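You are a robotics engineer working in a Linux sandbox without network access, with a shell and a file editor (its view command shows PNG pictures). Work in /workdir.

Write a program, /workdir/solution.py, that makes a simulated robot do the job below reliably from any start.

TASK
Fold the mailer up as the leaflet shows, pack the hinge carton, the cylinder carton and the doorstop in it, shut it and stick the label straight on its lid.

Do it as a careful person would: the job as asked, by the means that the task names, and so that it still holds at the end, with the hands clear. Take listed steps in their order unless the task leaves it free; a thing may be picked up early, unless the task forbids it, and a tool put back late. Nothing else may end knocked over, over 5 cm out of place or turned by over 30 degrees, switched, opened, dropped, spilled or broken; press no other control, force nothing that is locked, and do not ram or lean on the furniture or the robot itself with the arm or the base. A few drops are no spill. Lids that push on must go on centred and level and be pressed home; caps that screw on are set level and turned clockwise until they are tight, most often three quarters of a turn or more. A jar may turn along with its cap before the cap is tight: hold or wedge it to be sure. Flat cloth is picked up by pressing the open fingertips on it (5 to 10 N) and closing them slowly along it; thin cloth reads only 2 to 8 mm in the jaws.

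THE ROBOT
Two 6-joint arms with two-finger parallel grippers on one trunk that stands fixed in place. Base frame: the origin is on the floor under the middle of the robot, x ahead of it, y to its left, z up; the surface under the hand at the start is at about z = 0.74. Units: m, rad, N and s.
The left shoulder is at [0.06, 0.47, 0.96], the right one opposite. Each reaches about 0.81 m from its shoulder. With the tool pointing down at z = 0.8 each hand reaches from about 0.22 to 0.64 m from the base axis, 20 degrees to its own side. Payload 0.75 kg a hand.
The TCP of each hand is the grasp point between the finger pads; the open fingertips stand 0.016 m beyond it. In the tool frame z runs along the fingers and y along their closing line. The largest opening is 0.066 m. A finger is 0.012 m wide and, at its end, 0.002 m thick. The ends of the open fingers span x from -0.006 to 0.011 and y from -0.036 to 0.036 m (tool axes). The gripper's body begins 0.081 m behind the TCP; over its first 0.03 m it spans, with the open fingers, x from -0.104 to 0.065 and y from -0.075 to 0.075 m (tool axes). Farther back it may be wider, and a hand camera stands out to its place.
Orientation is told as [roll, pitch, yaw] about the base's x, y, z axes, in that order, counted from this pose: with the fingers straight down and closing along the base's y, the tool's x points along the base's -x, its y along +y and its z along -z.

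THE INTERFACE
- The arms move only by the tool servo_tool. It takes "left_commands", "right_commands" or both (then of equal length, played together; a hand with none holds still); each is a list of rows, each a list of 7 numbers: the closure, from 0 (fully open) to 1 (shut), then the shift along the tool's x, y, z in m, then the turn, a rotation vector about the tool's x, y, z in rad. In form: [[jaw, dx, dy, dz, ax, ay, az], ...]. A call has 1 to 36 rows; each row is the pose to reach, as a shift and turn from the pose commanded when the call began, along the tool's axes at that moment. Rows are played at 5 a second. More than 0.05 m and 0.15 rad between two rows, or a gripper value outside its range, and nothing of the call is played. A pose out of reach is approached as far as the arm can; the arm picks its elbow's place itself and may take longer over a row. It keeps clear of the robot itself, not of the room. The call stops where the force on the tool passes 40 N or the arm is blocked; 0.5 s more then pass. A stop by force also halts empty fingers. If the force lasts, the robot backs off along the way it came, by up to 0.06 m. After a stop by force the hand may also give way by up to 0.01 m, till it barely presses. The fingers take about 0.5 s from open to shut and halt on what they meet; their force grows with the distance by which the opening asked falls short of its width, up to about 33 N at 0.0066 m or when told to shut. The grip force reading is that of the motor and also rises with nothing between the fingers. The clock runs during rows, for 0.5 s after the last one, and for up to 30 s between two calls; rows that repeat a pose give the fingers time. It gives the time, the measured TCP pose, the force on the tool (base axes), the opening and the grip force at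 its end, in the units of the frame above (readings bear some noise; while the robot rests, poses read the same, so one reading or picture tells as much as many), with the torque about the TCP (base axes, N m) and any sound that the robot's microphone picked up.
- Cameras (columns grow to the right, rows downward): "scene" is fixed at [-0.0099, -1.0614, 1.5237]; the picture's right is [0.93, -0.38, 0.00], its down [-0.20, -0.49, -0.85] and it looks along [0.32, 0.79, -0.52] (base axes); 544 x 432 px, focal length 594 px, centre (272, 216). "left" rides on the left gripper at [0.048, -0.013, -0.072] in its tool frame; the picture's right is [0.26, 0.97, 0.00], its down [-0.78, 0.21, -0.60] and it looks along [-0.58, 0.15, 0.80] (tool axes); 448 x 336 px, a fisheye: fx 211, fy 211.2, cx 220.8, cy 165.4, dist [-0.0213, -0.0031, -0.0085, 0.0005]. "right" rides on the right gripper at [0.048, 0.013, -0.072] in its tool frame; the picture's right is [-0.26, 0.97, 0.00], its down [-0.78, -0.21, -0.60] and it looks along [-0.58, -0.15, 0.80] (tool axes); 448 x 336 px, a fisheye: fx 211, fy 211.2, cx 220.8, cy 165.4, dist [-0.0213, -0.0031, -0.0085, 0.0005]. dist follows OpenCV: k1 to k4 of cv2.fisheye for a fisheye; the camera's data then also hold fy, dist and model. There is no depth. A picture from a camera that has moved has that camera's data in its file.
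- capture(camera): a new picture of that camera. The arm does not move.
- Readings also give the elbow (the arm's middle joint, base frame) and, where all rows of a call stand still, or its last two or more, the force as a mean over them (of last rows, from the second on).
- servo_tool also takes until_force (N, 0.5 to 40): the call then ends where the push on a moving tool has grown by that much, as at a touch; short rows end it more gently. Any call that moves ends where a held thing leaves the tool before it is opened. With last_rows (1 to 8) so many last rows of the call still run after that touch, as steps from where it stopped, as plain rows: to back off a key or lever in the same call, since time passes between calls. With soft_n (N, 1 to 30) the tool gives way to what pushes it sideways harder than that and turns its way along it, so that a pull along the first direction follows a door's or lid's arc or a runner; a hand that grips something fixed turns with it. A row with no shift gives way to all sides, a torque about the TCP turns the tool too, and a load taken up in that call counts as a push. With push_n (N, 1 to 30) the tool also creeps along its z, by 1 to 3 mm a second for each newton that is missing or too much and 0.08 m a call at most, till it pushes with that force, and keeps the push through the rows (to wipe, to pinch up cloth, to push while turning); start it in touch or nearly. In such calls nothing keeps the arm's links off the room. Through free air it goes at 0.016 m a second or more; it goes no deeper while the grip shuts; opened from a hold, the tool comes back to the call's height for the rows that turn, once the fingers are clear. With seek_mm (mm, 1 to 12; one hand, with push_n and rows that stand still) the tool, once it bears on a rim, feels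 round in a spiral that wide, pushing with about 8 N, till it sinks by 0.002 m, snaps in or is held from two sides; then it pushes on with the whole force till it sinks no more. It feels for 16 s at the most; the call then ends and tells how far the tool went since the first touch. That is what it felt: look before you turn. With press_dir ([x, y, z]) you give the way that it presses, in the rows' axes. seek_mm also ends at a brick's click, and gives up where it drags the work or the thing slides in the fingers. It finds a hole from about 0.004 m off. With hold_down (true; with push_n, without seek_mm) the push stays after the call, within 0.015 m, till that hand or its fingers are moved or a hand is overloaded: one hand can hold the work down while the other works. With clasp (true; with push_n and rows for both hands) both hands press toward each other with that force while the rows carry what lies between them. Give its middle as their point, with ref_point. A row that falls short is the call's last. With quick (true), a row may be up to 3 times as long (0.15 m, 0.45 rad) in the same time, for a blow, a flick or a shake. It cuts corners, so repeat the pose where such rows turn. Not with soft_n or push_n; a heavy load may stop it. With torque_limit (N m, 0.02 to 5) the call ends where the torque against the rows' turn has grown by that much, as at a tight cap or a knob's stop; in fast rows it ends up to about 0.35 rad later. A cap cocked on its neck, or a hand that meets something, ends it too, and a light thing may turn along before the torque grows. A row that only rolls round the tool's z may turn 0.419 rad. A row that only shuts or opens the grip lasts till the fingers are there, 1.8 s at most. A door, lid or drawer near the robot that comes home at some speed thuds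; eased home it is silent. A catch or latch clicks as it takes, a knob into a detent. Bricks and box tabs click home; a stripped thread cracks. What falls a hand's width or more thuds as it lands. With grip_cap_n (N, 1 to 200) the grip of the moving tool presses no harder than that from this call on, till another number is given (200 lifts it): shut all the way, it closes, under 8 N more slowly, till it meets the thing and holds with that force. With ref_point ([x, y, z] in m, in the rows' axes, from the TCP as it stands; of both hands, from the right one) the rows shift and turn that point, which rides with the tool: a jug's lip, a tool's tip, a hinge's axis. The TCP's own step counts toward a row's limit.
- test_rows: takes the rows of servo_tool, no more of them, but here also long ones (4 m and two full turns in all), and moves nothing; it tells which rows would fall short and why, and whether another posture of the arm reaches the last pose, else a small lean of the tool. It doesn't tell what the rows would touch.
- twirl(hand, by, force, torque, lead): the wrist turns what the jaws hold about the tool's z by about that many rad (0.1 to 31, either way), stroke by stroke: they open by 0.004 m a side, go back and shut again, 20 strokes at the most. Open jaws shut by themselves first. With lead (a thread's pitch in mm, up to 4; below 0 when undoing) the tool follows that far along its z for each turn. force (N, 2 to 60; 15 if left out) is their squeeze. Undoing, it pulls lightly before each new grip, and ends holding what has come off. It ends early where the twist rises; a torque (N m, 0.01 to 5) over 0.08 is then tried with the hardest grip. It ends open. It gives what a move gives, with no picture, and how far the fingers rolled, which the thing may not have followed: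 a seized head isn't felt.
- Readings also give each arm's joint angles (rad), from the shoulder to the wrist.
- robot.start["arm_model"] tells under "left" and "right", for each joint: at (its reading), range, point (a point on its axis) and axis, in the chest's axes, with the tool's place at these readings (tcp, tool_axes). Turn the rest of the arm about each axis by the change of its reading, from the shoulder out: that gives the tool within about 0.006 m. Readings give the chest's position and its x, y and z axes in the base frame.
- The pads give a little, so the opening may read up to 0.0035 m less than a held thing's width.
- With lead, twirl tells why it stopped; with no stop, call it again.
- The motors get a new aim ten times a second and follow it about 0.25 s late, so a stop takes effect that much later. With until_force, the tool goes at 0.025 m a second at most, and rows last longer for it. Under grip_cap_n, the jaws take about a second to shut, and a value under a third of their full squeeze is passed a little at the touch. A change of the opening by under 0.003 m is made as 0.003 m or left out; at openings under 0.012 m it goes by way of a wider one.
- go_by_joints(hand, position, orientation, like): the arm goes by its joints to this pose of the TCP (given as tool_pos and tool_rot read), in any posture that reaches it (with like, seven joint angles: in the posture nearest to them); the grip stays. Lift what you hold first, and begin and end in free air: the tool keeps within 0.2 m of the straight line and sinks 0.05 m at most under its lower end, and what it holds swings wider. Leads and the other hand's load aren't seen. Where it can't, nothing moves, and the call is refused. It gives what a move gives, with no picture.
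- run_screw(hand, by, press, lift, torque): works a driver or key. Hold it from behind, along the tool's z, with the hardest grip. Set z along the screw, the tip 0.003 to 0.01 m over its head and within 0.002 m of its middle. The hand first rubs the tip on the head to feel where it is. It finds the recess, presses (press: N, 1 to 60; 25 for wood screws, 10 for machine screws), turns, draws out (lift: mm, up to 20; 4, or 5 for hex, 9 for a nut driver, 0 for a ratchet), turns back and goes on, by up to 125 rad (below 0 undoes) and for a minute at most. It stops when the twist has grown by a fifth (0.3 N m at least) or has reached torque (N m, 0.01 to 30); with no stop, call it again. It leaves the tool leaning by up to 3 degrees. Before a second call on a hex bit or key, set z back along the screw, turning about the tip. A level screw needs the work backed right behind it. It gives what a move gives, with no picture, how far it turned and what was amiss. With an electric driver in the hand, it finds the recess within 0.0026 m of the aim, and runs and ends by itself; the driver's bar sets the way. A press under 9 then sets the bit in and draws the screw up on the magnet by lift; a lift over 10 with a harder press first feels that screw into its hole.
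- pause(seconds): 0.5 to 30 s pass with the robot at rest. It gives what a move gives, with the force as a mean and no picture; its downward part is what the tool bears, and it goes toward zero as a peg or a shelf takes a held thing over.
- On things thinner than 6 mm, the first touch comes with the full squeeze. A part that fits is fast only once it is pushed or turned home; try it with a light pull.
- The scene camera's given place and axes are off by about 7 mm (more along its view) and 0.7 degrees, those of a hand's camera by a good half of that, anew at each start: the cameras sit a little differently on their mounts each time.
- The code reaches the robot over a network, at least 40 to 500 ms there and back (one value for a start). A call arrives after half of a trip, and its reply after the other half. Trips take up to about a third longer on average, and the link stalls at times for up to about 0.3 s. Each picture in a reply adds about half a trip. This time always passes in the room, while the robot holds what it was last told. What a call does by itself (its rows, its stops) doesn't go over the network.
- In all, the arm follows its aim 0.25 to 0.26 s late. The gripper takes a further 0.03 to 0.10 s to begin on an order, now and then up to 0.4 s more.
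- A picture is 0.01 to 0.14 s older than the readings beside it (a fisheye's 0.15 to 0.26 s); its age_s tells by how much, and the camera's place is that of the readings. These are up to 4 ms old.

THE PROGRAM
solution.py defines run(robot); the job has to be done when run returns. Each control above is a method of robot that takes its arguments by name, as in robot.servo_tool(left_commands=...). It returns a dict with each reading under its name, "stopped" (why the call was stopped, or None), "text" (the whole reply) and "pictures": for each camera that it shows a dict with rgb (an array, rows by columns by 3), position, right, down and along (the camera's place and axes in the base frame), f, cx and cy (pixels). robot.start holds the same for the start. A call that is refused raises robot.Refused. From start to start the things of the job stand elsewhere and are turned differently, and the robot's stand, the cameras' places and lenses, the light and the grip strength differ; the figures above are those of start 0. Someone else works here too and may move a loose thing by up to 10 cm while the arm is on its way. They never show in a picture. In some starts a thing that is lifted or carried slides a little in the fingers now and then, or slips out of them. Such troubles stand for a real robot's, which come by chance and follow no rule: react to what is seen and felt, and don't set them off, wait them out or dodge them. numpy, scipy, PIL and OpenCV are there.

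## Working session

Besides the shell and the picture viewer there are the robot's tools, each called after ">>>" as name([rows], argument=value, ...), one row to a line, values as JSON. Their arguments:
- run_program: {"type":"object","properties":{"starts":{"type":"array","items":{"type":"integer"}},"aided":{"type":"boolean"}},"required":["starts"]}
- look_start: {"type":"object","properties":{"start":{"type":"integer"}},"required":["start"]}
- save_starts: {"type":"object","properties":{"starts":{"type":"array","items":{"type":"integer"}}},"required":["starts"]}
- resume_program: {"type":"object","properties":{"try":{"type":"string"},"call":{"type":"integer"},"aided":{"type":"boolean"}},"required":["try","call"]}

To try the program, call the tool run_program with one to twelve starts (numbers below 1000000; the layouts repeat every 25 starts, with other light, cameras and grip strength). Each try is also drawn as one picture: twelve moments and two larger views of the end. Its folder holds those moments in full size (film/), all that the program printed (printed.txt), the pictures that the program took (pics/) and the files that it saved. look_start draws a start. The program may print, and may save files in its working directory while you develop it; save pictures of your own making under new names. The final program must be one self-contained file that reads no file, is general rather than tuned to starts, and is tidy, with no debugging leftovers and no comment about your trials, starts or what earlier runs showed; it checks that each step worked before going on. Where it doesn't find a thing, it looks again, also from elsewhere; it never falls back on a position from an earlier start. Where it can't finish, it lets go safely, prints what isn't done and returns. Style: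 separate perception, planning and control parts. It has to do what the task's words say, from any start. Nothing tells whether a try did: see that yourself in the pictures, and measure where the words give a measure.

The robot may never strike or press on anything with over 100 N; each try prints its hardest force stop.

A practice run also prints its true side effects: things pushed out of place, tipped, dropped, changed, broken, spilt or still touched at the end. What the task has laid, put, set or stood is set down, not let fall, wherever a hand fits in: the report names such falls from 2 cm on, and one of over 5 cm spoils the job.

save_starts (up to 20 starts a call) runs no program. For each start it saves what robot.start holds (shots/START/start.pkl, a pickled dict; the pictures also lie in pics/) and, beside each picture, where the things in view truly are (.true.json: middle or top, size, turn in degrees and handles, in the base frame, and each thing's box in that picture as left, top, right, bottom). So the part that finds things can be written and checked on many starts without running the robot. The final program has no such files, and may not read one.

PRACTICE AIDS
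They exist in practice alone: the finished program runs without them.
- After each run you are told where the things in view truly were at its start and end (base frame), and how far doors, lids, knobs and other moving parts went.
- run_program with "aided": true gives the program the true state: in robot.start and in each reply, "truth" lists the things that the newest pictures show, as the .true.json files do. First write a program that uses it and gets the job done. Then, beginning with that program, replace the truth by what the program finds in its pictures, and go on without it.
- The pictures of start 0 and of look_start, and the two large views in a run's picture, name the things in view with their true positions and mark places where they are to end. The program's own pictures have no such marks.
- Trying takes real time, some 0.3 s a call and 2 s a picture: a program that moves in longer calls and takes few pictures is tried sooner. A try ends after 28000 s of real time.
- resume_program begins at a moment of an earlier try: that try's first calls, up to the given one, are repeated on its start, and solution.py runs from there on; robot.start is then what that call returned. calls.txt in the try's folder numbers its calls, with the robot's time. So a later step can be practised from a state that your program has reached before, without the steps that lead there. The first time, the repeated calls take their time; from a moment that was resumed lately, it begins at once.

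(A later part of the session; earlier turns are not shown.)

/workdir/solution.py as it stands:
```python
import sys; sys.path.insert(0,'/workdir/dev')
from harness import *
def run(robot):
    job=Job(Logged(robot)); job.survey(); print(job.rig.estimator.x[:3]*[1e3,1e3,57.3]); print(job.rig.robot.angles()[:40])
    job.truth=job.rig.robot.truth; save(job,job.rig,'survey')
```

```bash
cd /workdir; cat dev/harness.py dev/steps.py dev/sites.py dev/surveys.py dev/layouts.py dev/check.py
```

```text
import sys, os, glob, pickle, time, types
import numpy as np, cv2
def build():
    return ''.join(open(f).read() for f in sorted(glob.glob('/workdir/src/[a-z]_*.py')))
sol=types.ModuleType('sol'); sys.modules['sol']=sol
for f in sorted(glob.glob('/workdir/src/[a-z]_*.py')): exec(compile(open(f).read(),f,'exec'),sol.__dict__)
from sol import *
np.set_printoptions(precision=1,suppress=True,linewidth=170)
def draw(view,mailer=None,S=1.5):
    im=cv2.resize(view.rgb.astype(np.uint8)[:,:,::-1],None,fx=S,fy=S,interpolation=cv2.INTER_CUBIC)
    if mailer is not None:
        E=Edges(mailer,view)
        if len(E.index):
          off,w=E.search(view,np.full(len(E.index),2.5)); ok=(w>.2)&(abs(off)<1.6)
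          for p,o,k in zip((E.pixels+.5)*S-.5,E.outline,ok): cv2.circle(im,(int(round(p[0])),int(round(p[1]))),1,((0,255,0) if o else (255,255,0)) if k else ((0,0,255) if o else (255,0,255)),-1)
    return im if view.name=='scene' else im[::-1,::-1].copy()
def grid(ims,n):
    h=max(i.shape[0] for i in ims); w=max(i.shape[1] for i in ims)
    ims=[np.pad(i,((0,h-i.shape[0]),(0,w-i.shape[1]),(0,0))) for i in ims]; ims+=[ims[0]*0]*(-len(ims)%n)
    return np.vstack([np.hstack(ims[r:r+n]) for r in range(0,len(ims),n)])
def short(n): return n.replace('mailer ','').replace(' wall','').replace('lid wing','wing').replace(' flap','')
class Logged:
    def __init__(s,robot,n=0): s._r=robot; s.n=n; s.start=robot.start; s.Refused=robot.Refused; s.truth={}; s.fresh={}; s.time=0; s._note(robot.start)
    def _note(s,r):
        s.time=r.get('time_s',s.time)
        t=r.get('truth')
        if t and r.get('pictures'):
            for x in (t['things'] if isinstance(t,dict) else t): s.truth[short(x['name'])]=x; s.fresh[short(x['name'])]=x
    def __getattr__(s,k):
        if k.startswith('_'): raise AttributeError(k)
        f=getattr(s._r,k)
        def g(**kw):
            try: r=f(**kw)
            finally: s.n+=1
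            s._note(r)
            for l in r['text'].splitlines():
                if not any(w in l for w in('_tool_','_force','_mean force','_torque','_opening','joint angles','_elbow','chest ','time_s','allow a turn','stops so far')) and l!='taken': print(f'  [{s.n}]',l[:260])
            return r
        return g
    def angles(s):
        f,s.fresh=s.fresh,{}
        m=f.get('mailer')
        for w,sg in(('back',1),('front',-1)):
            e=f.get('left '+w+' ear') or f.get('right '+w+' ear')
            if m and e and w not in f and abs(e['now'])<8:
                d=turn(-EZ*(m['yaw']+90)*DEG)@(np.array(e['centre'])-m['centre']); a=np.arctan2(d[2],sg*d[0]-.0615)/DEG
                if abs(a)>4: f[w+'~']={'now':a}
        return (f"mailer {m['centre']} {m['yaw']+90} t{m['tilt']} " if m else '')+' '.join(f"{k.replace('right ','R').replace('left ','L')}={v['now']:.0f}" for k,v in f.items() if 'now' in v and abs(v['now'])>.6)
def save(obj,rig,name):
    r=rig.robot; rig.robot=None; pickle.dump((obj,r.n),open(f'ck_{name}.pkl','wb')); rig.robot=r; print(f'CHECKPOINT {name} call {r.n} t={r.time}')
def restore(robot,run,name):
    obj,n=pickle.load(open(glob.glob(f'/workdir/runs/{run}*/ck_{name}.pkl')[0],'rb'))
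    rig=obj if isinstance(obj,Rig) else obj.rig
    for a in rig.arms.values(): a.__dict__.setdefault('trim',np.zeros(6))
    rig.robot=Logged(robot,n); return obj
SHOTS=[]
def shot(rig,label,names=('left','right','scene'),overlay=False):
    vs=[]
    for n in names:
        v=rig.look(n); vs.append(v); im=draw(v,rig.estimator.mailer if overlay else None,1 if n!='scene' else .8235)[:336]
        cv2.putText(im,label,(5,20),0,.6,(0,255,255),2); SHOTS.append(im)
    print(label,'|',rig.robot.angles(),'|',*[f'{h[0]}:{rig.estimator.mailer.base.inverse()(rig.tip(h).p)*1e3} Fz{rig.arms[h].force[2]:.0f} o{rig.arms[h].opening*1e3:.1f}' for h in HANDS])
    pickle.dump((vs,rig.estimator,dict(rig.robot.truth)),open(f'shot_{len(SHOTS):03d}.pkl','wb'))
    cv2.imwrite('shots.png',grid(SHOTS[-24:],4))
    return vs
class X:
    """experiment helper: holds are for the left hand in the mailer frame"""
    def __init__(s,rig): s.rig=rig; s.est=rig.estimator
    @property
    def B(s): return s.est.mailer.base
    def W(s,h,k): return k.sided(h).moved(s.B)
    def at(s,h,f=0): t=s.rig.tip(h); return s.B.inverse()(t((0,f*SIDE[h]*t.opening/2,0)))*1e3
    def go(s,h,keys,**kw):
        r=s.rig.move({h:[s.W(h,k) for k in keys]},**kw)
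        if r: raise SystemExit('STOP '+r)
    def to(s,h,k,z=0,world=False,loaded=False):
        g=k if world else s.W(h,k); A=s.rig.arms; o=OTHER[h]; t=time.process_time()
        ob=Obstacles([s.est.mailer.cloud(),arm_cloud(s.est,o,A[o].q,A[o].opening),box_cloud(on_table(.493,-.383,6*DEG)(block((-65,60),(-62,62),(0,76))))],loaded)
        q=s.est.joints_for(h,g)
        if q is None: raise SystemExit('NOIK')
        for m in (.022,.012,.005):
            r=find_route(s.est,h,A[h].q,q,A[h].opening if loaded else g.opening,ob,m)
            if r: break
        if m<.02 or time.process_time()-t>1: print('route',m,r and len(r),round(time.process_time()-t,1))
        r=s.rig.follow({h:r},{h:g.opening})
        if r: raise SystemExit('STOP '+r)
    def prise(s,h,F,fwd=0,top=45,J=66):
        near,touch,rock=F.prise(fwd,top,J); s.to(h,near[0]); s.go(h,near[1:]); s.go(h,touch,speed=.02,touching=True)
        s.push(h,[rock[0].opened(J*MM)],11,speed=.05); s.rig.grip(h,closure(J*MM-.01),grip_cap_n=3)
        s.push(h,[k.opened(J*MM-.01) for k in rock[1:]],11,spin=.5); s.ang('prise top')
        s.go(h,[rock[-1].opened(.066).backed(.03),rock[-1].opened(.066).shifted(EZ*.08)],grip_cap_n=200); s.ang('prised')
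    def push(s,h,keys,n,**kw):
        r=s.rig.move({h:[s.rig.pressing(h,s.W(h,k),n) for k in keys]},touching=True,**kw)
        if r: raise SystemExit('STOP '+r)
    def shot(s,label,names=('left','right','scene'),**kw): return shot(s.rig,label,names,**kw)
    def ang(s,label=''):
        s.rig.robot.capture(camera='scene'); print(label,s.rig.robot.angles())
    def see(s,h,exp={},spread=8,slide=.003,flat=False):
        s.est.expect(exp,spread); s.est.loosen(slide,min(slide*8,.06)); v=s.rig.look(h); sh=(s.est.observe_flat if flat else s.est.observe)(v); m=s.est.mailer
        print(f'see {h} {sh:.2f} {m.place*[1e3,1e3,57.3]}',' '.join(f'{k}={m.degrees(k):.1f}~{s.est.doubt(k):.1f}' for k in HINGES if abs(m.degrees(k))>.6 or k in exp),'| TRUE',s.rig.robot.angles())
        im=draw(v,m,1); SHOTS.append(im); cv2.imwrite('shots.png',grid(SHOTS[-24:],4)); pickle.dump(([v],s.est,dict(s.rig.robot.truth)),open(f'shot_{len(SHOTS):03d}.pkl','wb'))
def brief():
    a0=Logged.angles; Logged.angles=lambda s:' '.join(w for w in a0(s).replace(' ear','ear').split(' ') if not any(k in w for k in('top','outer','inner','ear','front')))
    def see(s,h,exp={},spread=8,slide=.003):
        s.est.expect(exp,spread); s.est.loosen(slide,min(slide*8,.06)); v=s.rig.look(h); sh=s.est.observe(v); m=s.est.mailer
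        print(f'see {h} {sh:.2f} {m.place*[1e3,1e3,57.3]}',' '.join(f'{k}={m.degrees(k):.1f}~{s.est.doubt(k):.1f}' for k in exp),'| TRUE',s.rig.robot.angles())
        im=draw(v,m,1); SHOTS.append(im); pickle.dump(([v],s.est,dict(s.rig.robot.truth)),open(f'shot_{len(SHOTS):03d}.pkl','wb'))
    X.see=see
# ---- compact pickles of views
def _vget(s): return dict(name=s.name,joints=s.joints,grippers=s.grippers,lens=s.lens,told=s.told,pose=s.pose,rgb=s.rgb.astype(np.uint8),hidden=np.packbits(s.hidden),truth=getattr(s,'truth',None))
def _vset(s,d):
    if 'tone' in d: d=dict(d,hidden=np.packbits(d['hidden']))
    L=d['lens']; t=d['told']
    s.__init__(d['name'],dict(f=1,cx=0,cy=0,right=t.R[:,0],down=t.R[:,1],along=t.R[:,2],position=t.p,rgb=d['rgb']),d['joints'],d['grippers'])
    s.lens=L; s.pose=d['pose']; s.truth=d.get('truth'); s.hidden=np.unpackbits(d['hidden'])[:s.tone.size].reshape(s.tone.shape)>0
View.__getstate__=_vget; View.__setstate__=_vset
from harness import *
L,R='left','right'
def wall(rig,x,w,h=L):
    F=ear_flap(w); n=f'{h} {w} ear'
    P=Flap(F.crease[:2],EY,55.4,0)
    fw=15 if w=='back' else 0; x.to(h,P.prise(fw,35)[0][0]); x.see(h,slide=.004)
    x.prise(h,P,fw,35); x.see(h,{n:6},slide=.003)
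    s=F.scoop(42,30); x.to(h,s[0]); x.go(h,s[1:2]); x.go(h,s[2:],speed=.03,touching=True); print('scoop',x.at(h),s[-1].p*1e3,rig.arms[h].force)
    e=EAR_BEND[0]
    x.go(h,[F.outer_finger(F.point(r,a),45,30) for r,a in ((49,15),(48,28),(42,38))]+[F.outer_finger(F.point(28,e-1),e,30)],speed=.04)
    x.go(h,[ear_pinch(w,0,5)],speed=.04,rest=2); x.ang('pinched')
    for K in((11,22,33,44),(55,66),(77,88,99,110),(121,132),(139,146)):
        x.go(h,[ear_pinch(w,k,5) for k in K],speed=.05,spin=.4,touching=True); x.ang(f'{K[-1]}')
    x.go(h,[ear_pinch(w,k,10) for k in (132,110,88,77)],speed=.05,spin=.4); k=ear_pinch(w,77,14)
    x.go(h,[k,k.backed(.045),k.backed(.045).shifted(EZ*.06)],speed=.08); x.shot('free',(h,'scene'))
def ear(rig,x,w,h,ang):
    K=ear_sweep(w,ang); x.to(h,K[0]); x.go(h,K[1:],speed=.07); x.shot('ear',(h,'scene'))
    x.go(h,[K[-3],K[-3].backed(.07)],speed=.12)
def hold(rig,x,h):
    x.to(h,inner_wall_hold(70)); x.see(h,slide=.004); x.go(h,[inner_wall_hold(12)]); x.push(h,[resting(inner_wall_hold(0),2.8)],10,speed=.03); z=x.at(h); rig.felt(h,TABLE_Z+CARD); print('felt',z,x.at(h),rig.arms[h].force)
def side(rig,x,h):
    x.prise(h,SIDE_FLAP,0,42,61); s,r=side_lift(); x.to(h,s[0]); x.go(h,s[1:2]); x.go(h,s[2:],speed=.03,touching=True); print('scoop',x.at(h),s[-1].p*1e3,rig.arms[h].force)
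    x.go(h,r,speed=.06); x.shot('up',(h,'scene'))
    for k in side_roll():
        x.go(h,[k],speed=.05,touching=True,grip_cap_n=15,rest=1); x.shot(f'{k.opening*1e3:.0f}',(h,'scene'))
def sweep(rig,x,w,h,ang,last,shot=False):
    K=ear_sweep(w,ang,last); x.to(h,K[0],.15); x.go(h,K[1:],speed=.07); x.ang('ear')
    x.go(h,[K[-3],K[-4],K[-4].backed(.07)],speed=.12); x.ang('rest')
def roll(rig,x,h):
    s,r,e=side_roll()
    x.go(h,r[1:],speed=.05,touching=True); x.shot('roll',(h,'scene'))
    x.go(h,[e.shifted(-EY*.005).opened(.018),e],speed=.03,touching=True,rest=3); x.ang('shut')
    for t in (-6,-12):
        x.go(h,[at((-7,99.8,17),SIDE_WALL.axes(t,22),0)],spin=.15,touching=True,rest=2); x.ang(f't{t}')
    x.go(h,[e]); k=e.opened(.04); x.go(h,[k,k.backed(.09)]); x.shot('free',(h,'scene'))
SIZE={'hinge carton':(85,52,18),'cylinder carton':(75,42,20),'doorstop':(38,38,20)}
def pack(rig,x,name,pos,yaw,y,nudge=0,fw=8):
    w,hh=SIZE[name][1:]; best=None
    for look in (yaw,yaw+180) if name!='doorstop' else range(0,360,15):
        g=Hold(Pose((pos[0],pos[1],TABLE_Z+.005),leaning(look+180,fw,look)),.066); q=x.est.joints_for(L,g)
        if q is not None and q[2]>.25 and (best is None or q[2]>best[0]): best=(q[2],g)
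    g=best[1]; x.to(L,g.shifted(EZ*.04),world=True); rig.settle(L,g.shifted(EZ*.03)); x.shot('over',(L,)); rig.move({L:[g]},speed=.06,rest=1)
    print('grip',rig.grip(L,SHUT,grip_cap_n=10),(rig.tip(L).p-g.p)*1e3); rig.move({L:[g.shifted(EZ*.12).opened(0)]}); x.shot('held',(L,))
    k=lambda y,z,o=0:at((2,y,z),leaning(0,fw,180),o)
    x.to(L,k(y,90).shifted(-EX*.01),loaded=True); x.go(L,[k(y,80),k(y,25)]); rig.settle(L,x.W(L,k(y,25))); x.go(L,[k(y,5)],speed=.04,touching=True,rest=1); x.shot('down',(L,'scene'))
    x.go(L,[k(y,7,w+6)],speed=.5,rest=2); x.go(L,[k(y,40,w+6)],speed=.08)
    if nudge:
        s=np.sign(nudge); x.go(L,[k(y-s*(w/2+14),40)]); x.go(L,[k(y-s*(w/2+14),9),k(y+nudge-s*(w/2+6),9),k(y-s*(w/2+6),9)],speed=.05)
    x.go(L,[k(y/2,100,66).shifted(-EX*.02)]); x.shot('set',(L,)); t=rig.robot.truth; m=t['mailer']; B=on_table(*m['centre'][:2],(m['yaw']+90)*DEG).inverse()
    print({n:(B(t[n]['centre'])*1e3,t[n]['yaw']-m['yaw']-90) for n in SIZE if n in t})
def fork(rig,x,h):
    k=tuck_fork(0,0,20,60); x.to(h,k.shifted(EY*.065),.2); x.go(h,[k,tuck_fork(0,0,-8,60)]); x.go(h,[tuck_fork(0,0,-8,5)],rest=1)
def wing(rig,x,h,last=155):
    K=wing_sweep(last); x.to(h,K[0],.16); x.go(h,K[1:],speed=.07); x.shot('wing',(h,'scene'))
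    x.go(h,[K[-3],K[-4],K[-4].backed(.07)],speed=.12); x.ang('rest')
def spread(rig,x,o=52):
    k=lambda z,o=0:at((2,-6,z),leaning(0,5,180),o)
    x.to(L,k(70)); x.go(L,[k(30)]); x.go(L,[k(8)],speed=.06); x.go(L,[k(8,o)],speed=.04,rest=2); x.go(L,[k(10,o-10),k(100,o-10).shifted(-EX*.02)]); x.go(L,[k(100,66).shifted(-EX*.02)]); x.shot('spread',(L,))
    t=rig.robot.truth; m=t['mailer']; B=on_table(*m['centre'][:2],(m['yaw']+90)*DEG).inverse()
    print({n:(B(t[n]['centre'])*1e3,t[n]['yaw']-m['yaw']-90) for n in SIZE if n in t})
def pinch_top(rig,x,h):
    k=tuck_fork(0,0,20,50); x.to(h,k.shifted(EY*.065)); x.go(h,[k,tuck_fork(0,0,-8,50)]); rig.settle(h,x.W(h,tuck_fork(0,0,-8,50))); print('pinch',rig.grip(h,SHUT,grip_cap_n=200))
def unpinch_top(rig,x,h):
    x.go(h,[tuck_fork(0,0,-8,40),tuck_fork(0,0,20,40),tuck_fork(0,0,20,40).shifted(EY*.1)],speed=.2)
def stroke(rig,x,h=L):
    A=lambda t:leaning(0,t,0)
    K=[on_tuck(l,t,r,A(ti),0,0,b) for l,t,r,b,ti in ((-14,55,30,30,22),(0,55,30,2,22),(24,60,30,2,22),(38,65,31,2,28),(45,70,32,2,33),(48,85,34,2,38),(52,100,36,2,42),(55,112,38,2,45),(62,114,38,2,45),(70,114,30,2,45))]
    x.to(h,K[0])
    for i,k in enumerate(K[1:]):
        x.go(h,[k],speed=.05); rig.robot.capture(camera='right')
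        if i in(2,6): x.shot('lid',(R,'scene'))
        else: x.ang('lid')
    x.shot('in',(L,R,'scene'))
import sys; sys.path.insert(0,'/workdir/dev')
from surveys import *
LF=pickle.load(open('/workdir/tmp/leaflets.pkl','rb')); rig=Rig(Fake(21)); est=rig.estimator
LP=[np.array([*truth(s)['label']['centre'][:2],wrap((truth(s)['label']['yaw']+90)*DEG)]) for s in range(25)]
FIX=[np.vstack([leaflet_cloud(LF[s]),feeder_cloud(LP[s])]) for s in range(25)]
def study(name,h,H,shapes=[]):
    st=Stage([(h,H)],shapes,(0,0,0)); out=''
    for x,yaw in ((.33,0),(.365,15),(.365,0),(.365,-15)):
        ok=[y for y in range(-60,181,20) if st.clearance((x,y/1e3,yaw*DEG),STAND_CLOUD)>.01 and st.workable(est,(x,y/1e3,yaw*DEG),.08)]
        out+=' %4s..%-4s'%((ok[0],ok[-1]) if ok else ('-','-'))
    bad=lambda p:[s for s in range(25) if st.clearance(p,FIX[s])<.014]
    print('%-14s'%(name+' '+h[0]),out,'| blocked y0:',len(bad((.365,0,0))),'y50:',bad((.365,.05,0)),'y100:',bad((.365,.1,0)))
import sys; sys.path.insert(0,'/workdir/dev')
from layouts import *
def load(s,run='068'):
    job,_=pickle.load(open(f'/workdir/runs/{run}_start{s}/ck_survey.pkl','rb'))
    for v in job.views: job.rig.estimator.place(v)
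    return job
S=[0,1,2,3,5,8,10,14,16,17,22,23]
import sys,json; sys.path.insert(0,'/workdir/dev')
from harness import *
def truth(s):
    T={}
    for f in glob.glob(f'/workdir/shots/{s}/pics/*.true.json'):
        t=json.load(open(f)); t=t['things'] if isinstance(t,dict) else t
        for x in t: T[x['name']]=x
    return T
class Fake:
    def __init__(s,n): s.start=pickle.load(open(f'/workdir/shots/{n}/start.pkl','rb'))
if __name__=='__main__':
  ims=[]
  for s in range(25):
    T=truth(s); r=Fake(s); rig=Rig(r)
    cell=.0036; c0=np.array([.05,-.62]); size=(240,345)
    im=0
    v=rig.view('scene',r.start['pictures']['scene']); v.hidden[:]=False
    im=np.dstack([top_view(v,v.rgb[...,k],c0,size,cell,.74) for k in (2,1,0)]).astype(np.uint8).copy()
    px=lambda p:np.round((np.array(p)[...,:2]-c0)[...,::-1]/cell).astype(np.int32)
    m=T['mailer']; M=Mailer([*m['centre'][:2],(m['yaw']+90)*DEG],{k:0 for k in HINGES})
    for n in PANELS: cv2.polylines(im,[px(M.corners(n))],True,(0,255,255),1)
    for n,col in (('hinge carton',(255,128,0)),('cylinder carton',(0,255,0)),('doorstop',(0,0,255)),('label',(255,255,255))):
        if n in T:
            t=T[n]; F=on_table(*t['centre'][:2],t['yaw']*DEG); a,b=np.array(t['size'][:2])/2
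            cv2.polylines(im,[px(F([(a,b,0),(a,-b,0),(-a,-b,0),(-a,b,0)]))],True,col,1)
            if n=='label':
                F=on_table(*t['centre'][:2],(t['yaw']+90)*DEG); cv2.polylines(im,[px(F([(.103,.06,0),(.103,-.06,0),(-.017,-.06,0),(-.017,.06,0)]))],True,(255,0,255),1)
    cv2.line(im,px([.175,-.62]),px([.175,.62]),(0,0,255),1); cv2.circle(im,px([.36,0]),3,(0,0,255),-1)
    im=im[::-1,::-1].copy(); cv2.putText(im,str(s),(5,20),0,.6,(255,255,255),2); ims.append(im)
  cv2.imwrite('/workdir/tmp/a.png',grid(ims,5))
"""dev: clearance of planned holds (mailer frame) from panels, table, stand, other hand; reach; drawing"""
import sys; sys.path.insert(0,'/workdir/dev')
from harness import *
from layouts import Fake
from scipy.spatial import ConvexHull
FLAT=Mailer((0,0,0),{k:0 for k in HINGES}); DOWN=Pose((0,0,-TABLE_Z))
def panel_points(p):
    g=np.mgrid[-.13:.31:.002,-.24:.24:.002].reshape(2,-1).T
    g=g[p.outside_by(g)<=0]
    c=p.corners[:,:2]; e=np.vstack([np.linspace(a,b,int(np.linalg.norm(b-a)/.001)+2) for a,b in zip(c,np.roll(c,-1,0))])
    g=np.vstack([g,e]); return np.vstack([np.c_[g,np.zeros(len(g))],np.c_[g,np.full(len(g),CARD)]])
PTS={n:panel_points(p) for n,p in PANELS.items()}
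PN=['f+','b+','f-','b-','body','neck','d405','eye']
def hulls(op): return [ConvexHull(p).equations for p in gripper_parts(op)]
def clear(hold,m,limit=.008):
    out=[]; H=hulls(hold.opening); parts=gripper_parts(hold.opening)
    for n in PANELS:
        q=(hold.inverse()@DOWN@m.frame[n])(PTS[n]); best=[]
        for k,E in enumerate(H):
            lo,hi=parts[k].min(0)-limit,parts[k].max(0)+limit
            w=q[((q>lo)&(q<hi)).all(1)]
            if len(w):
                d=(w@E[:,:3].T+E[:,3]).max(1).min()
                if d<limit: best.append((d,PN[k]))
        out+=[f"{n.replace('left ','L').replace('right ','R')}:{k}{d*1e3:+.0f}" for d,k in sorted(best)[:2]]
    return out
def surface(hold):
    P=[]
    for p in gripper_parts(hold.opening):
        s=np.linspace(0,1,9)[:,None,None,None]; P.append((p[:,None]*s+p[None]*(1-s)).reshape(-1,3))
    return hold(np.vstack(P))
def between(a,b):
    q=a.inverse()(surface(b)); r=b.inverse()(surface(a))
    return min(min((w@E[:,:3].T+E[:,3]).max(1).min() for E in hulls(h.opening)) for w,h in((q,a),(r,b)))
RIG=Rig(Fake(21))
def report(hand,keys,place=(.37,0,0),other=None,q=None):
    B=on_table(place[0],place[1],place[2]*DEG); q=RIG.estimator.joints_for(hand,B@keys[0][0]) if q is None else q
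    if q is None: print('NOIK at first'); q=RIG.arms[hand].q
    prev=RIG.estimator.tip(hand,q)
    for hold,ang in keys:
        m=FLAT.folded(ang); g=B@hold; q0=q
        for s in np.linspace(0,1,12)[1:]:
            q1=RIG.estimator.joints_for(hand,Pose.toward(prev,g,s),q)
            if q1 is not None: q=q1
        prev=g
        S=surface(hold); W=B(S); low=W[W[:,2]<.86]
        body=hold(np.vstack(gripper_parts(hold.opening)[4:]))[:,2].min()
        print(f"{str(hold.p*1e3):22s} o{hold.opening*1e3:2.0f} z{S[:,2].min()*1e3:3.0f}/{body*1e3:3.0f} st{(low[:,0].min()-.175)*1e3 if len(low) else 999:4.0f}",
              'NOIK' if q1 is None else f"q3 {q[2]:.2f} q4 {q[3]:.1f} q5 {q[4]:.2f} q6 {q[5]:.1f}", f"oth{between(hold,other)*1e3:.0f}" if other is not None else '',*clear(hold,m))
    return q
def render(items,views=((200,25),(270,0),(180,0),(180,89)),S=1.0,size=420,centre=(0,60,70)):
    rows=[]
    for holds,ang in items:
        m=FLAT.folded(ang); ims=[]
        for az,el in views:
            d=np.array([np.cos(az*DEG)*np.cos(el*DEG),np.sin(az*DEG)*np.cos(el*DEG),np.sin(el*DEG)]); r=unit(np.cross(EZ,d)); u=np.cross(d,r)
            px=lambda P:np.round(np.c_[(P*1e3-centre)@r,-(P*1e3-centre)@u]*S+size/2).astype(np.int32)
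            im=np.full((size,size,3),255,np.uint8); faces=[]
            for n in PANELS: c=DOWN(m.corners(n)); faces.append((c.mean(0)@d-(1 if abs(c[:,2]).max()<.004 else 0),px(c),(110,170,215)))
            for h in holds:
                for p in gripper_parts(h.opening): c=h(p); faces.append((c.mean(0)@d,cv2.convexHull(px(c))[:,0],(120,120,120)))
            for _,c,col in sorted(faces,key=lambda f:f[0]):
                o=im.copy(); cv2.fillConvexPoly(o,c,col); im=cv2.addWeighted(im,.35,o,.65,0); cv2.polylines(im,[c],True,(0,0,0),1)
            ims.append(im)
        rows+=ims
    cv2.imwrite('/workdir/tmp/a.png',grid(rows,4))
```

```bash
cd /workdir && ls runs | tail -60; cat runs/067_start21/solution.py | head -120
```

```text
020_start21
021_start21
022_start21
023_start21
024_start21
025_start21
026_start21
027_start21
028_start21
029_start21
030_start21
031_start21
032_start21
033_start21
034_start21
035_start21
036_start21
037_start21
038_start21
039_start21
040_start21
041_start21
042_start21
043_start21
044_start21
045_start21
046_start21
047_start21
048_start21
049_start21
050_start21
051_start21
052_start21
053_start21
054_start21
055_start21
056_start21
057_start21
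058_start21
059_start21
060_start21
061_start21
062_start21
063_start21
064_start21
065_start21
066_start21
067_start21
068_start0
068_start1
068_start10
068_start14
068_start16
068_start17
068_start2
068_start22
068_start23
068_start3
068_start5
068_start8
import sys; sys.path.insert(0,'/workdir/dev')
from steps import *
def lab(rig):
    t=rig.robot.truth['label']; m=rig.robot.truth['lid']; print('   label',t['centre'],t['yaw'],t['tilt'],t['foot_top_z'],'lid',m['centre'])
def run(robot):
    rig=restore(robot,'066','over'); x=X(rig); brief()
    G=LabelGrip(45,-25,90); F=x.B@Pose((0,-.02,0)); W=lambda ks:[k.moved(F) for k in ks]
    rig.move({R:W(G.lay(64.4)[1])},speed=.03,rest=1,touching=True); x.shot('down',(L,)); lab(rig)
    x.to(L,lid_hold(100).moved(F),world=True); rig.move({L:W([lid_hold(75)])}); rig.move({L:[rig.pressing(L,resting(lid_hold(0),64).moved(F),10)]},speed=.03,touching=True); x.shot('held',(L,'scene')); lab(rig)
    for k in G.leave(64.4):
        rig.move({R:W([k])},speed=.03,rest=1); x.shot('out',(L,)); lab(rig)
    rig.move({L:W([lid_hold(110)])}); x.to(L,at((20,190,150),leaning(-100,30,-100)))
    x.to(R,smoothing(0,0,90,0).moved(F),world=True)
    for dx,dy in((4,0),(-4,-20),(-4,20)):
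        on=[rig.pressing(R,resting(smoothing(dx,dy,0,o),64).moved(F),5) for o in(0,66)]
        rig.move({R:W([smoothing(dx,dy,78,0)])}); rig.move({R:on[:1]},speed=.04,touching=True); print(rig.arms[R].force); rig.move({R:on[1:]},speed=.06,touching=True,rest=1); x.shot('wiped',(L,)); lab(rig)
        rig.move({R:W([smoothing(dx,dy,80,66)])})
    x.to(R,at((-40,120,170),leaning(-70,15,-70))); x.shot('end',(L,R,'scene')); lab(rig)
```

```bash
cd /workdir && for n in 044 047 048; do echo "#### $n"; cat runs/${n}_start21/solution.py; done
```

```text
#### 044
import sys; sys.path.insert(0,'/workdir/dev')
from steps import *
def run(robot):
    rig=restore(robot,'043','lifted'); x=X(rig)
    x.go(L,[front_hold(-70,40,30),front_hold(-80,45,66),front_hold(-80,130,66)],speed=.1,grip_cap_n=200)
    x.to(L,ear_clamp(50).shifted(EZ*.05+EY*.03),.15)
    x.to(R,front_hold(-80,90,66),.15); x.go(R,[front_hold(-80,36,66)]); x.go(R,[front_hold(-66,36,8)],speed=.06); rig.grip(R,SHUT,grip_cap_n=20); x.push(R,[front_hold()],2,speed=.03)
    x.go(L,[ear_clamp(50).shifted(EZ*.015)]); x.ang('over')
    for A in ((50,56,62,68),(74,80,86,92)):
        x.push(L,[ear_clamp(a) for a in A],7,speed=.03,rest=1); x.shot(f'{A[-1]}',(L,'scene'))
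    x.go(R,[front_hold(-62,40,30),front_hold(-64,45,50),front_hold(-64,130,50)],speed=.1,grip_cap_n=200); x.shot('let go',(R,'scene')); save(rig,rig,'clamped')
    s,r,e=side_roll(); K=lambda r,a:at(SIDE_WALL.point(r,a,4)-EX*7,SIDE_WALL.axes(40,0),8,-SIDE_WALL.finger)
    x.to(R,K(146,30),.17); x.go(R,[K(144,9),K(123,9)],speed=.06); x.go(R,[K(122,20)],speed=.06); x.ang('20')
    x.go(R,s[1:3],speed=.06); x.ang('45')
    x.go(R,s[3:]+r[:1],speed=.08); x.shot('stand',(R,'scene')); save(rig,rig,'stood')
    for k in (r[1:3],r[3:4],r[4:5],r[5:6],r[6:7],r[7:8]): x.go(R,k,speed=.04,touching=True,grip_cap_n=15,rest=1); x.shot('roll',(R,'scene'))
    x.go(R,[e],speed=.04,touching=True,rest=4); x.shot('shut',(R,'scene')); save(rig,rig,'squeezed')
    k=e.opened(.03); x.go(R,[k,k.backed(.1)],grip_cap_n=200); x.shot('free',(R,'scene'))
#### 047
import sys; sys.path.insert(0,'/workdir/dev')
from steps import *
def run(robot):
    rig=restore(robot,'044','stood'); x=X(rig)
    s,r,e=side_roll()
    for k in (r[1:6],r[6:8]): x.go(R,k,speed=.04,touching=True); x.shot('roll',(R,'scene'))
    x.go(R,[e.shifted(-EY*.005).opened(.018),e],speed=.03,touching=True,rest=3); x.shot('shut',(R,'scene')); save(rig,rig,'squeezed')
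    rig.wait(1.5); x.shot('wait',(R,'scene'))
    for t in (6,0,-6):
        x.go(R,[at((-7,99.8,17),SIDE_WALL.axes(t,22),0)],spin=.15,touching=True,rest=2); x.shot(f't{t}',(R,'scene'))
    x.go(R,[e]); k=e.opened(.04); x.go(R,[k],rest=2); x.shot('free',(R,'scene')); save(rig,rig,'rolled')
    print(rig.heard)
#### 048
import sys; sys.path.insert(0,'/workdir/dev')
from steps import *
def run(robot):
    rig=restore(robot,'047','rolled'); x=X(rig)
    s,r,e=side_roll(); g=e.shifted(EZ*.015)
    x.go(R,[g.opened(.02)]); rig.grip(R,SHUT); x.push(R,[g],2,speed=.03)
    x.go(L,[ear_clamp(92).shifted(EZ*.03),ear_clamp(92).shifted(EZ*.07+EY*.05)]); x.shot('free',(L,'scene'))
    sweep(rig,x,'front',L,88,164); sweep(rig,x,'back',L,88,168); save(rig,rig,'lears')
    K=lambda r,a:at(SIDE_WALL.point(r,a,4)-EX*7,SIDE_WALL.axes(40,0),8,-SIDE_WALL.finger)
    x.to(L,K(152,35),.17)
    x.go(R,[g.moved(about(np.array([0,.1046,0]),-EX*t*DEG)) for t in (4,8,12)],spin=.3,touching=True); x.ang('tilted')
    x.go(L,[K(148,12),K(120,15)],speed=.08); x.shot('under',(L,'scene'))
    x.go(L,[K(120,30)],speed=.06); x.ang('30')
    x.go(R,[g.moved(about(np.array([0,.1046,0]),-EX*t*DEG)) for t in (8,4)],spin=.3,touching=True); x.push(R,[g],3,speed=.03); x.ang('down')
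    x.go(L,s[2:3],speed=.06); x.ang('45')
    x.go(L,s[3:]+r[:1],speed=.08); x.shot('stand',(L,'scene')); save(rig,rig,'stood')
    roll(rig,x,L); save(rig,rig,'tray'); print(rig.heard)
```

```bash
cd /workdir && for n in 028 060 061 065; do echo "#### $n"; cat runs/${n}_start21/solution.py; done; python dev/layouts.py
```

```text
#### 028
import sys; sys.path.insert(0,'/workdir/dev')
from harness import *
L,R='left','right'
def wall(rig,x,w,h=L):
    F=ear_flap(w); n=f'{h} {w} ear'
    P=Flap(F.crease[:2],EY,55.4,0 if w=='back' else -180*0)
    fw=15 if w=='back' else 0; x.to(h,P.prise(fw,35)[0][0]); x.see(h,slide=.004)
    x.prise(h,P,fw,35); x.see(h,{n:6},slide=.003)
    s=F.scoop(45,30); x.to(h,s[0]); x.go(h,s[1:2]); x.go(h,s[2:],speed=.03,touching=True); print(x.at(h,F.finger)); x.ang('in')
    e=EAR_BEND[w][0]
    x.go(h,[F.outer_finger(F.point(r,a),45,30) for r,a in ((49,15),(48,28),(42,38))]+[F.outer_finger(F.point(28,e-1),e,30)],speed=.04); x.ang('up')
    x.go(h,[ear_pinch(w,0,4)],speed=.04,rest=2); x.shot('pinched',(h,'scene'))
    for a,b in((11,45),(55,89),(99,111),(121,122),(132,133)):
        x.go(h,[ear_pinch(w,k,4) for k in range(a,b,11)],speed=.05,spin=.4,touching=True); print(ear_pinch(w,b-1).p*1e3,x.at(h),rig.arms[h].force); x.ang(f'{b-1}')
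    x.shot('top',(h,'scene'))
    x.go(h,[ear_pinch(w,k,4) for k in (110,88,77)],speed=.05,spin=.4); k=ear_pinch(w,77,14)
    x.go(h,[k,k.backed(.045),k.backed(.045).shifted(EZ*.06)],speed=.08); x.shot('free',(h,'scene'))
def run(robot):
    rig=restore(robot,'024','held'); x=X(rig)
    x.push(R,[inner_wall_hold(7.4)],17,speed=.03); print(rig.arms[R].force)
    wall(rig,x,'back'); save(rig,rig,'back')
    x.est.expect({'back':68,'lid':-8},8)
    wall(rig,x,'front'); save(rig,rig,'front')
#### 060
import sys; sys.path.insert(0,'/workdir/dev')
from steps import *
def run(robot):
    rig=restore(robot,'058','side'); x=X(rig); brief()
    x.go(R,[tuck_pinch(l,t,0) for l,t in ((15,20),(30,55),(42,95),(52,65),(61,45),(45,42),(32,44))],speed=.06,spin=.45,touching=True,rest=1); x.ang('32')
    x.go(R,[tuck_pinch(32,44,14)],rest=1); x.go(R,[tuck_pinch(32,44,14,125)],speed=.08); x.ang('out')
    x.est.expect({'lid':29,'tuck':44},5); x.to(R,at((-60,130,190),leaning(-60,25,-90),60)); x.see(R,{'lid':29,'tuck':44},slide=.005)
    x.to(L,backstop(14)); x.go(L,[backstop(-2)],speed=.04,touching=True,rest=1); x.see(R,{'lid':29,'tuck':44},slide=.003); save(rig,rig,'stop')
    a,b=lid_cradle(x.est.mailer.degrees('lid'),45); x.to(R,a[0])
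    for i,k in enumerate(a[1:]):
        x.go(R,[k],speed=.04,touching=True); rig.robot.capture(camera='left'); print(x.at(R)-k.sided(R).p*1e3,end=' ')
        if i in(2,6,8): x.shot(f'lid{i}',(R,'scene'))
        else: x.ang('lid')
    save(rig,rig,'in')
    x.go(R,b[:2],speed=.04,touching=True); x.ang('85'); x.push(R,b[2:],6,speed=.03,rest=2); x.shot('pressed',(R,'scene'))
    x.go(R,[b[2].backed(.06)],speed=.06); rig.wait(2); x.shot('free',(R,'scene')); save(rig,rig,'shut'); print(rig.heard)
#### 061
import sys; sys.path.insert(0,'/workdir/dev')
from steps import *
def run(robot):
    rig=restore(robot,'060','stop'); x=X(rig); brief()
    a,b=lid_cradle(x.est.mailer.degrees('lid'),45); x.to(R,a[0])
    for i,k in enumerate(a[1:]):
        x.go(R,[k],speed=.04,touching=True); rig.robot.capture(camera='left'); print(x.at(R)-k.sided(R).p*1e3,end=' ')
        if i in(2,6,8): x.shot(f'lid{i}',(R,'scene'))
        else: x.ang('lid')
    save(rig,rig,'in')
    x.go(R,b[:2],speed=.04,touching=True); x.ang('85'); x.push(R,b[2:],6,speed=.03,rest=2); x.shot('pressed',(R,'scene'))
    x.go(R,[b[2].backed(.06)],speed=.06); rig.wait(2); x.shot('free',(R,'scene')); save(rig,rig,'shut'); print(rig.heard)
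#### 065
import sys; sys.path.insert(0,'/workdir/dev')
from steps import *
def lab(rig):
    t=rig.robot.truth['label']; print('   label',t['centre'],t['yaw'],t['tilt'],t['size'],t['foot_top_z'])
def run(robot):
    rig=restore(robot,'062','clear'); x=X(rig); brief()
    F=on_table(.446+.004,-.392+.004,6*DEG); A=label_axes(45,-25); f=int(-np.sign(A[0,1]))
    K=lambda px,z,o,t=45:at((px,0,z),label_axes(t,-25),o,f).moved(F)
    x.to(R,K(-62,70,30),world=True)
    x.to(L,Hold(Pose((.33,-.17,.87),leaning(-70,40,-70)),.066),world=True)
    rig.move({R:[K(-55,62,30)]},speed=.06); rig.move({R:[K(-27,62,30)]},speed=.04,rest=1); x.shot('under',(L,R)); lab(rig)
    rig.move({R:[K(-27,76,30)]},speed=.03,rest=1); x.shot('raised',(L,R)); lab(rig)
    rig.move({R:[K(-27,77,14),K(-27,78,0)]},speed=.03,rest=3); x.shot('shut',(L,R)); lab(rig); save(rig,rig,'pinched')
    for px,z in((-25,100),(-15,125),(-15,165)):
        rig.move({R:[K(px,z,0)]},speed=.04,rest=1); x.shot('lift',(L,R)); lab(rig)
    save(rig,rig,'lifted')
```

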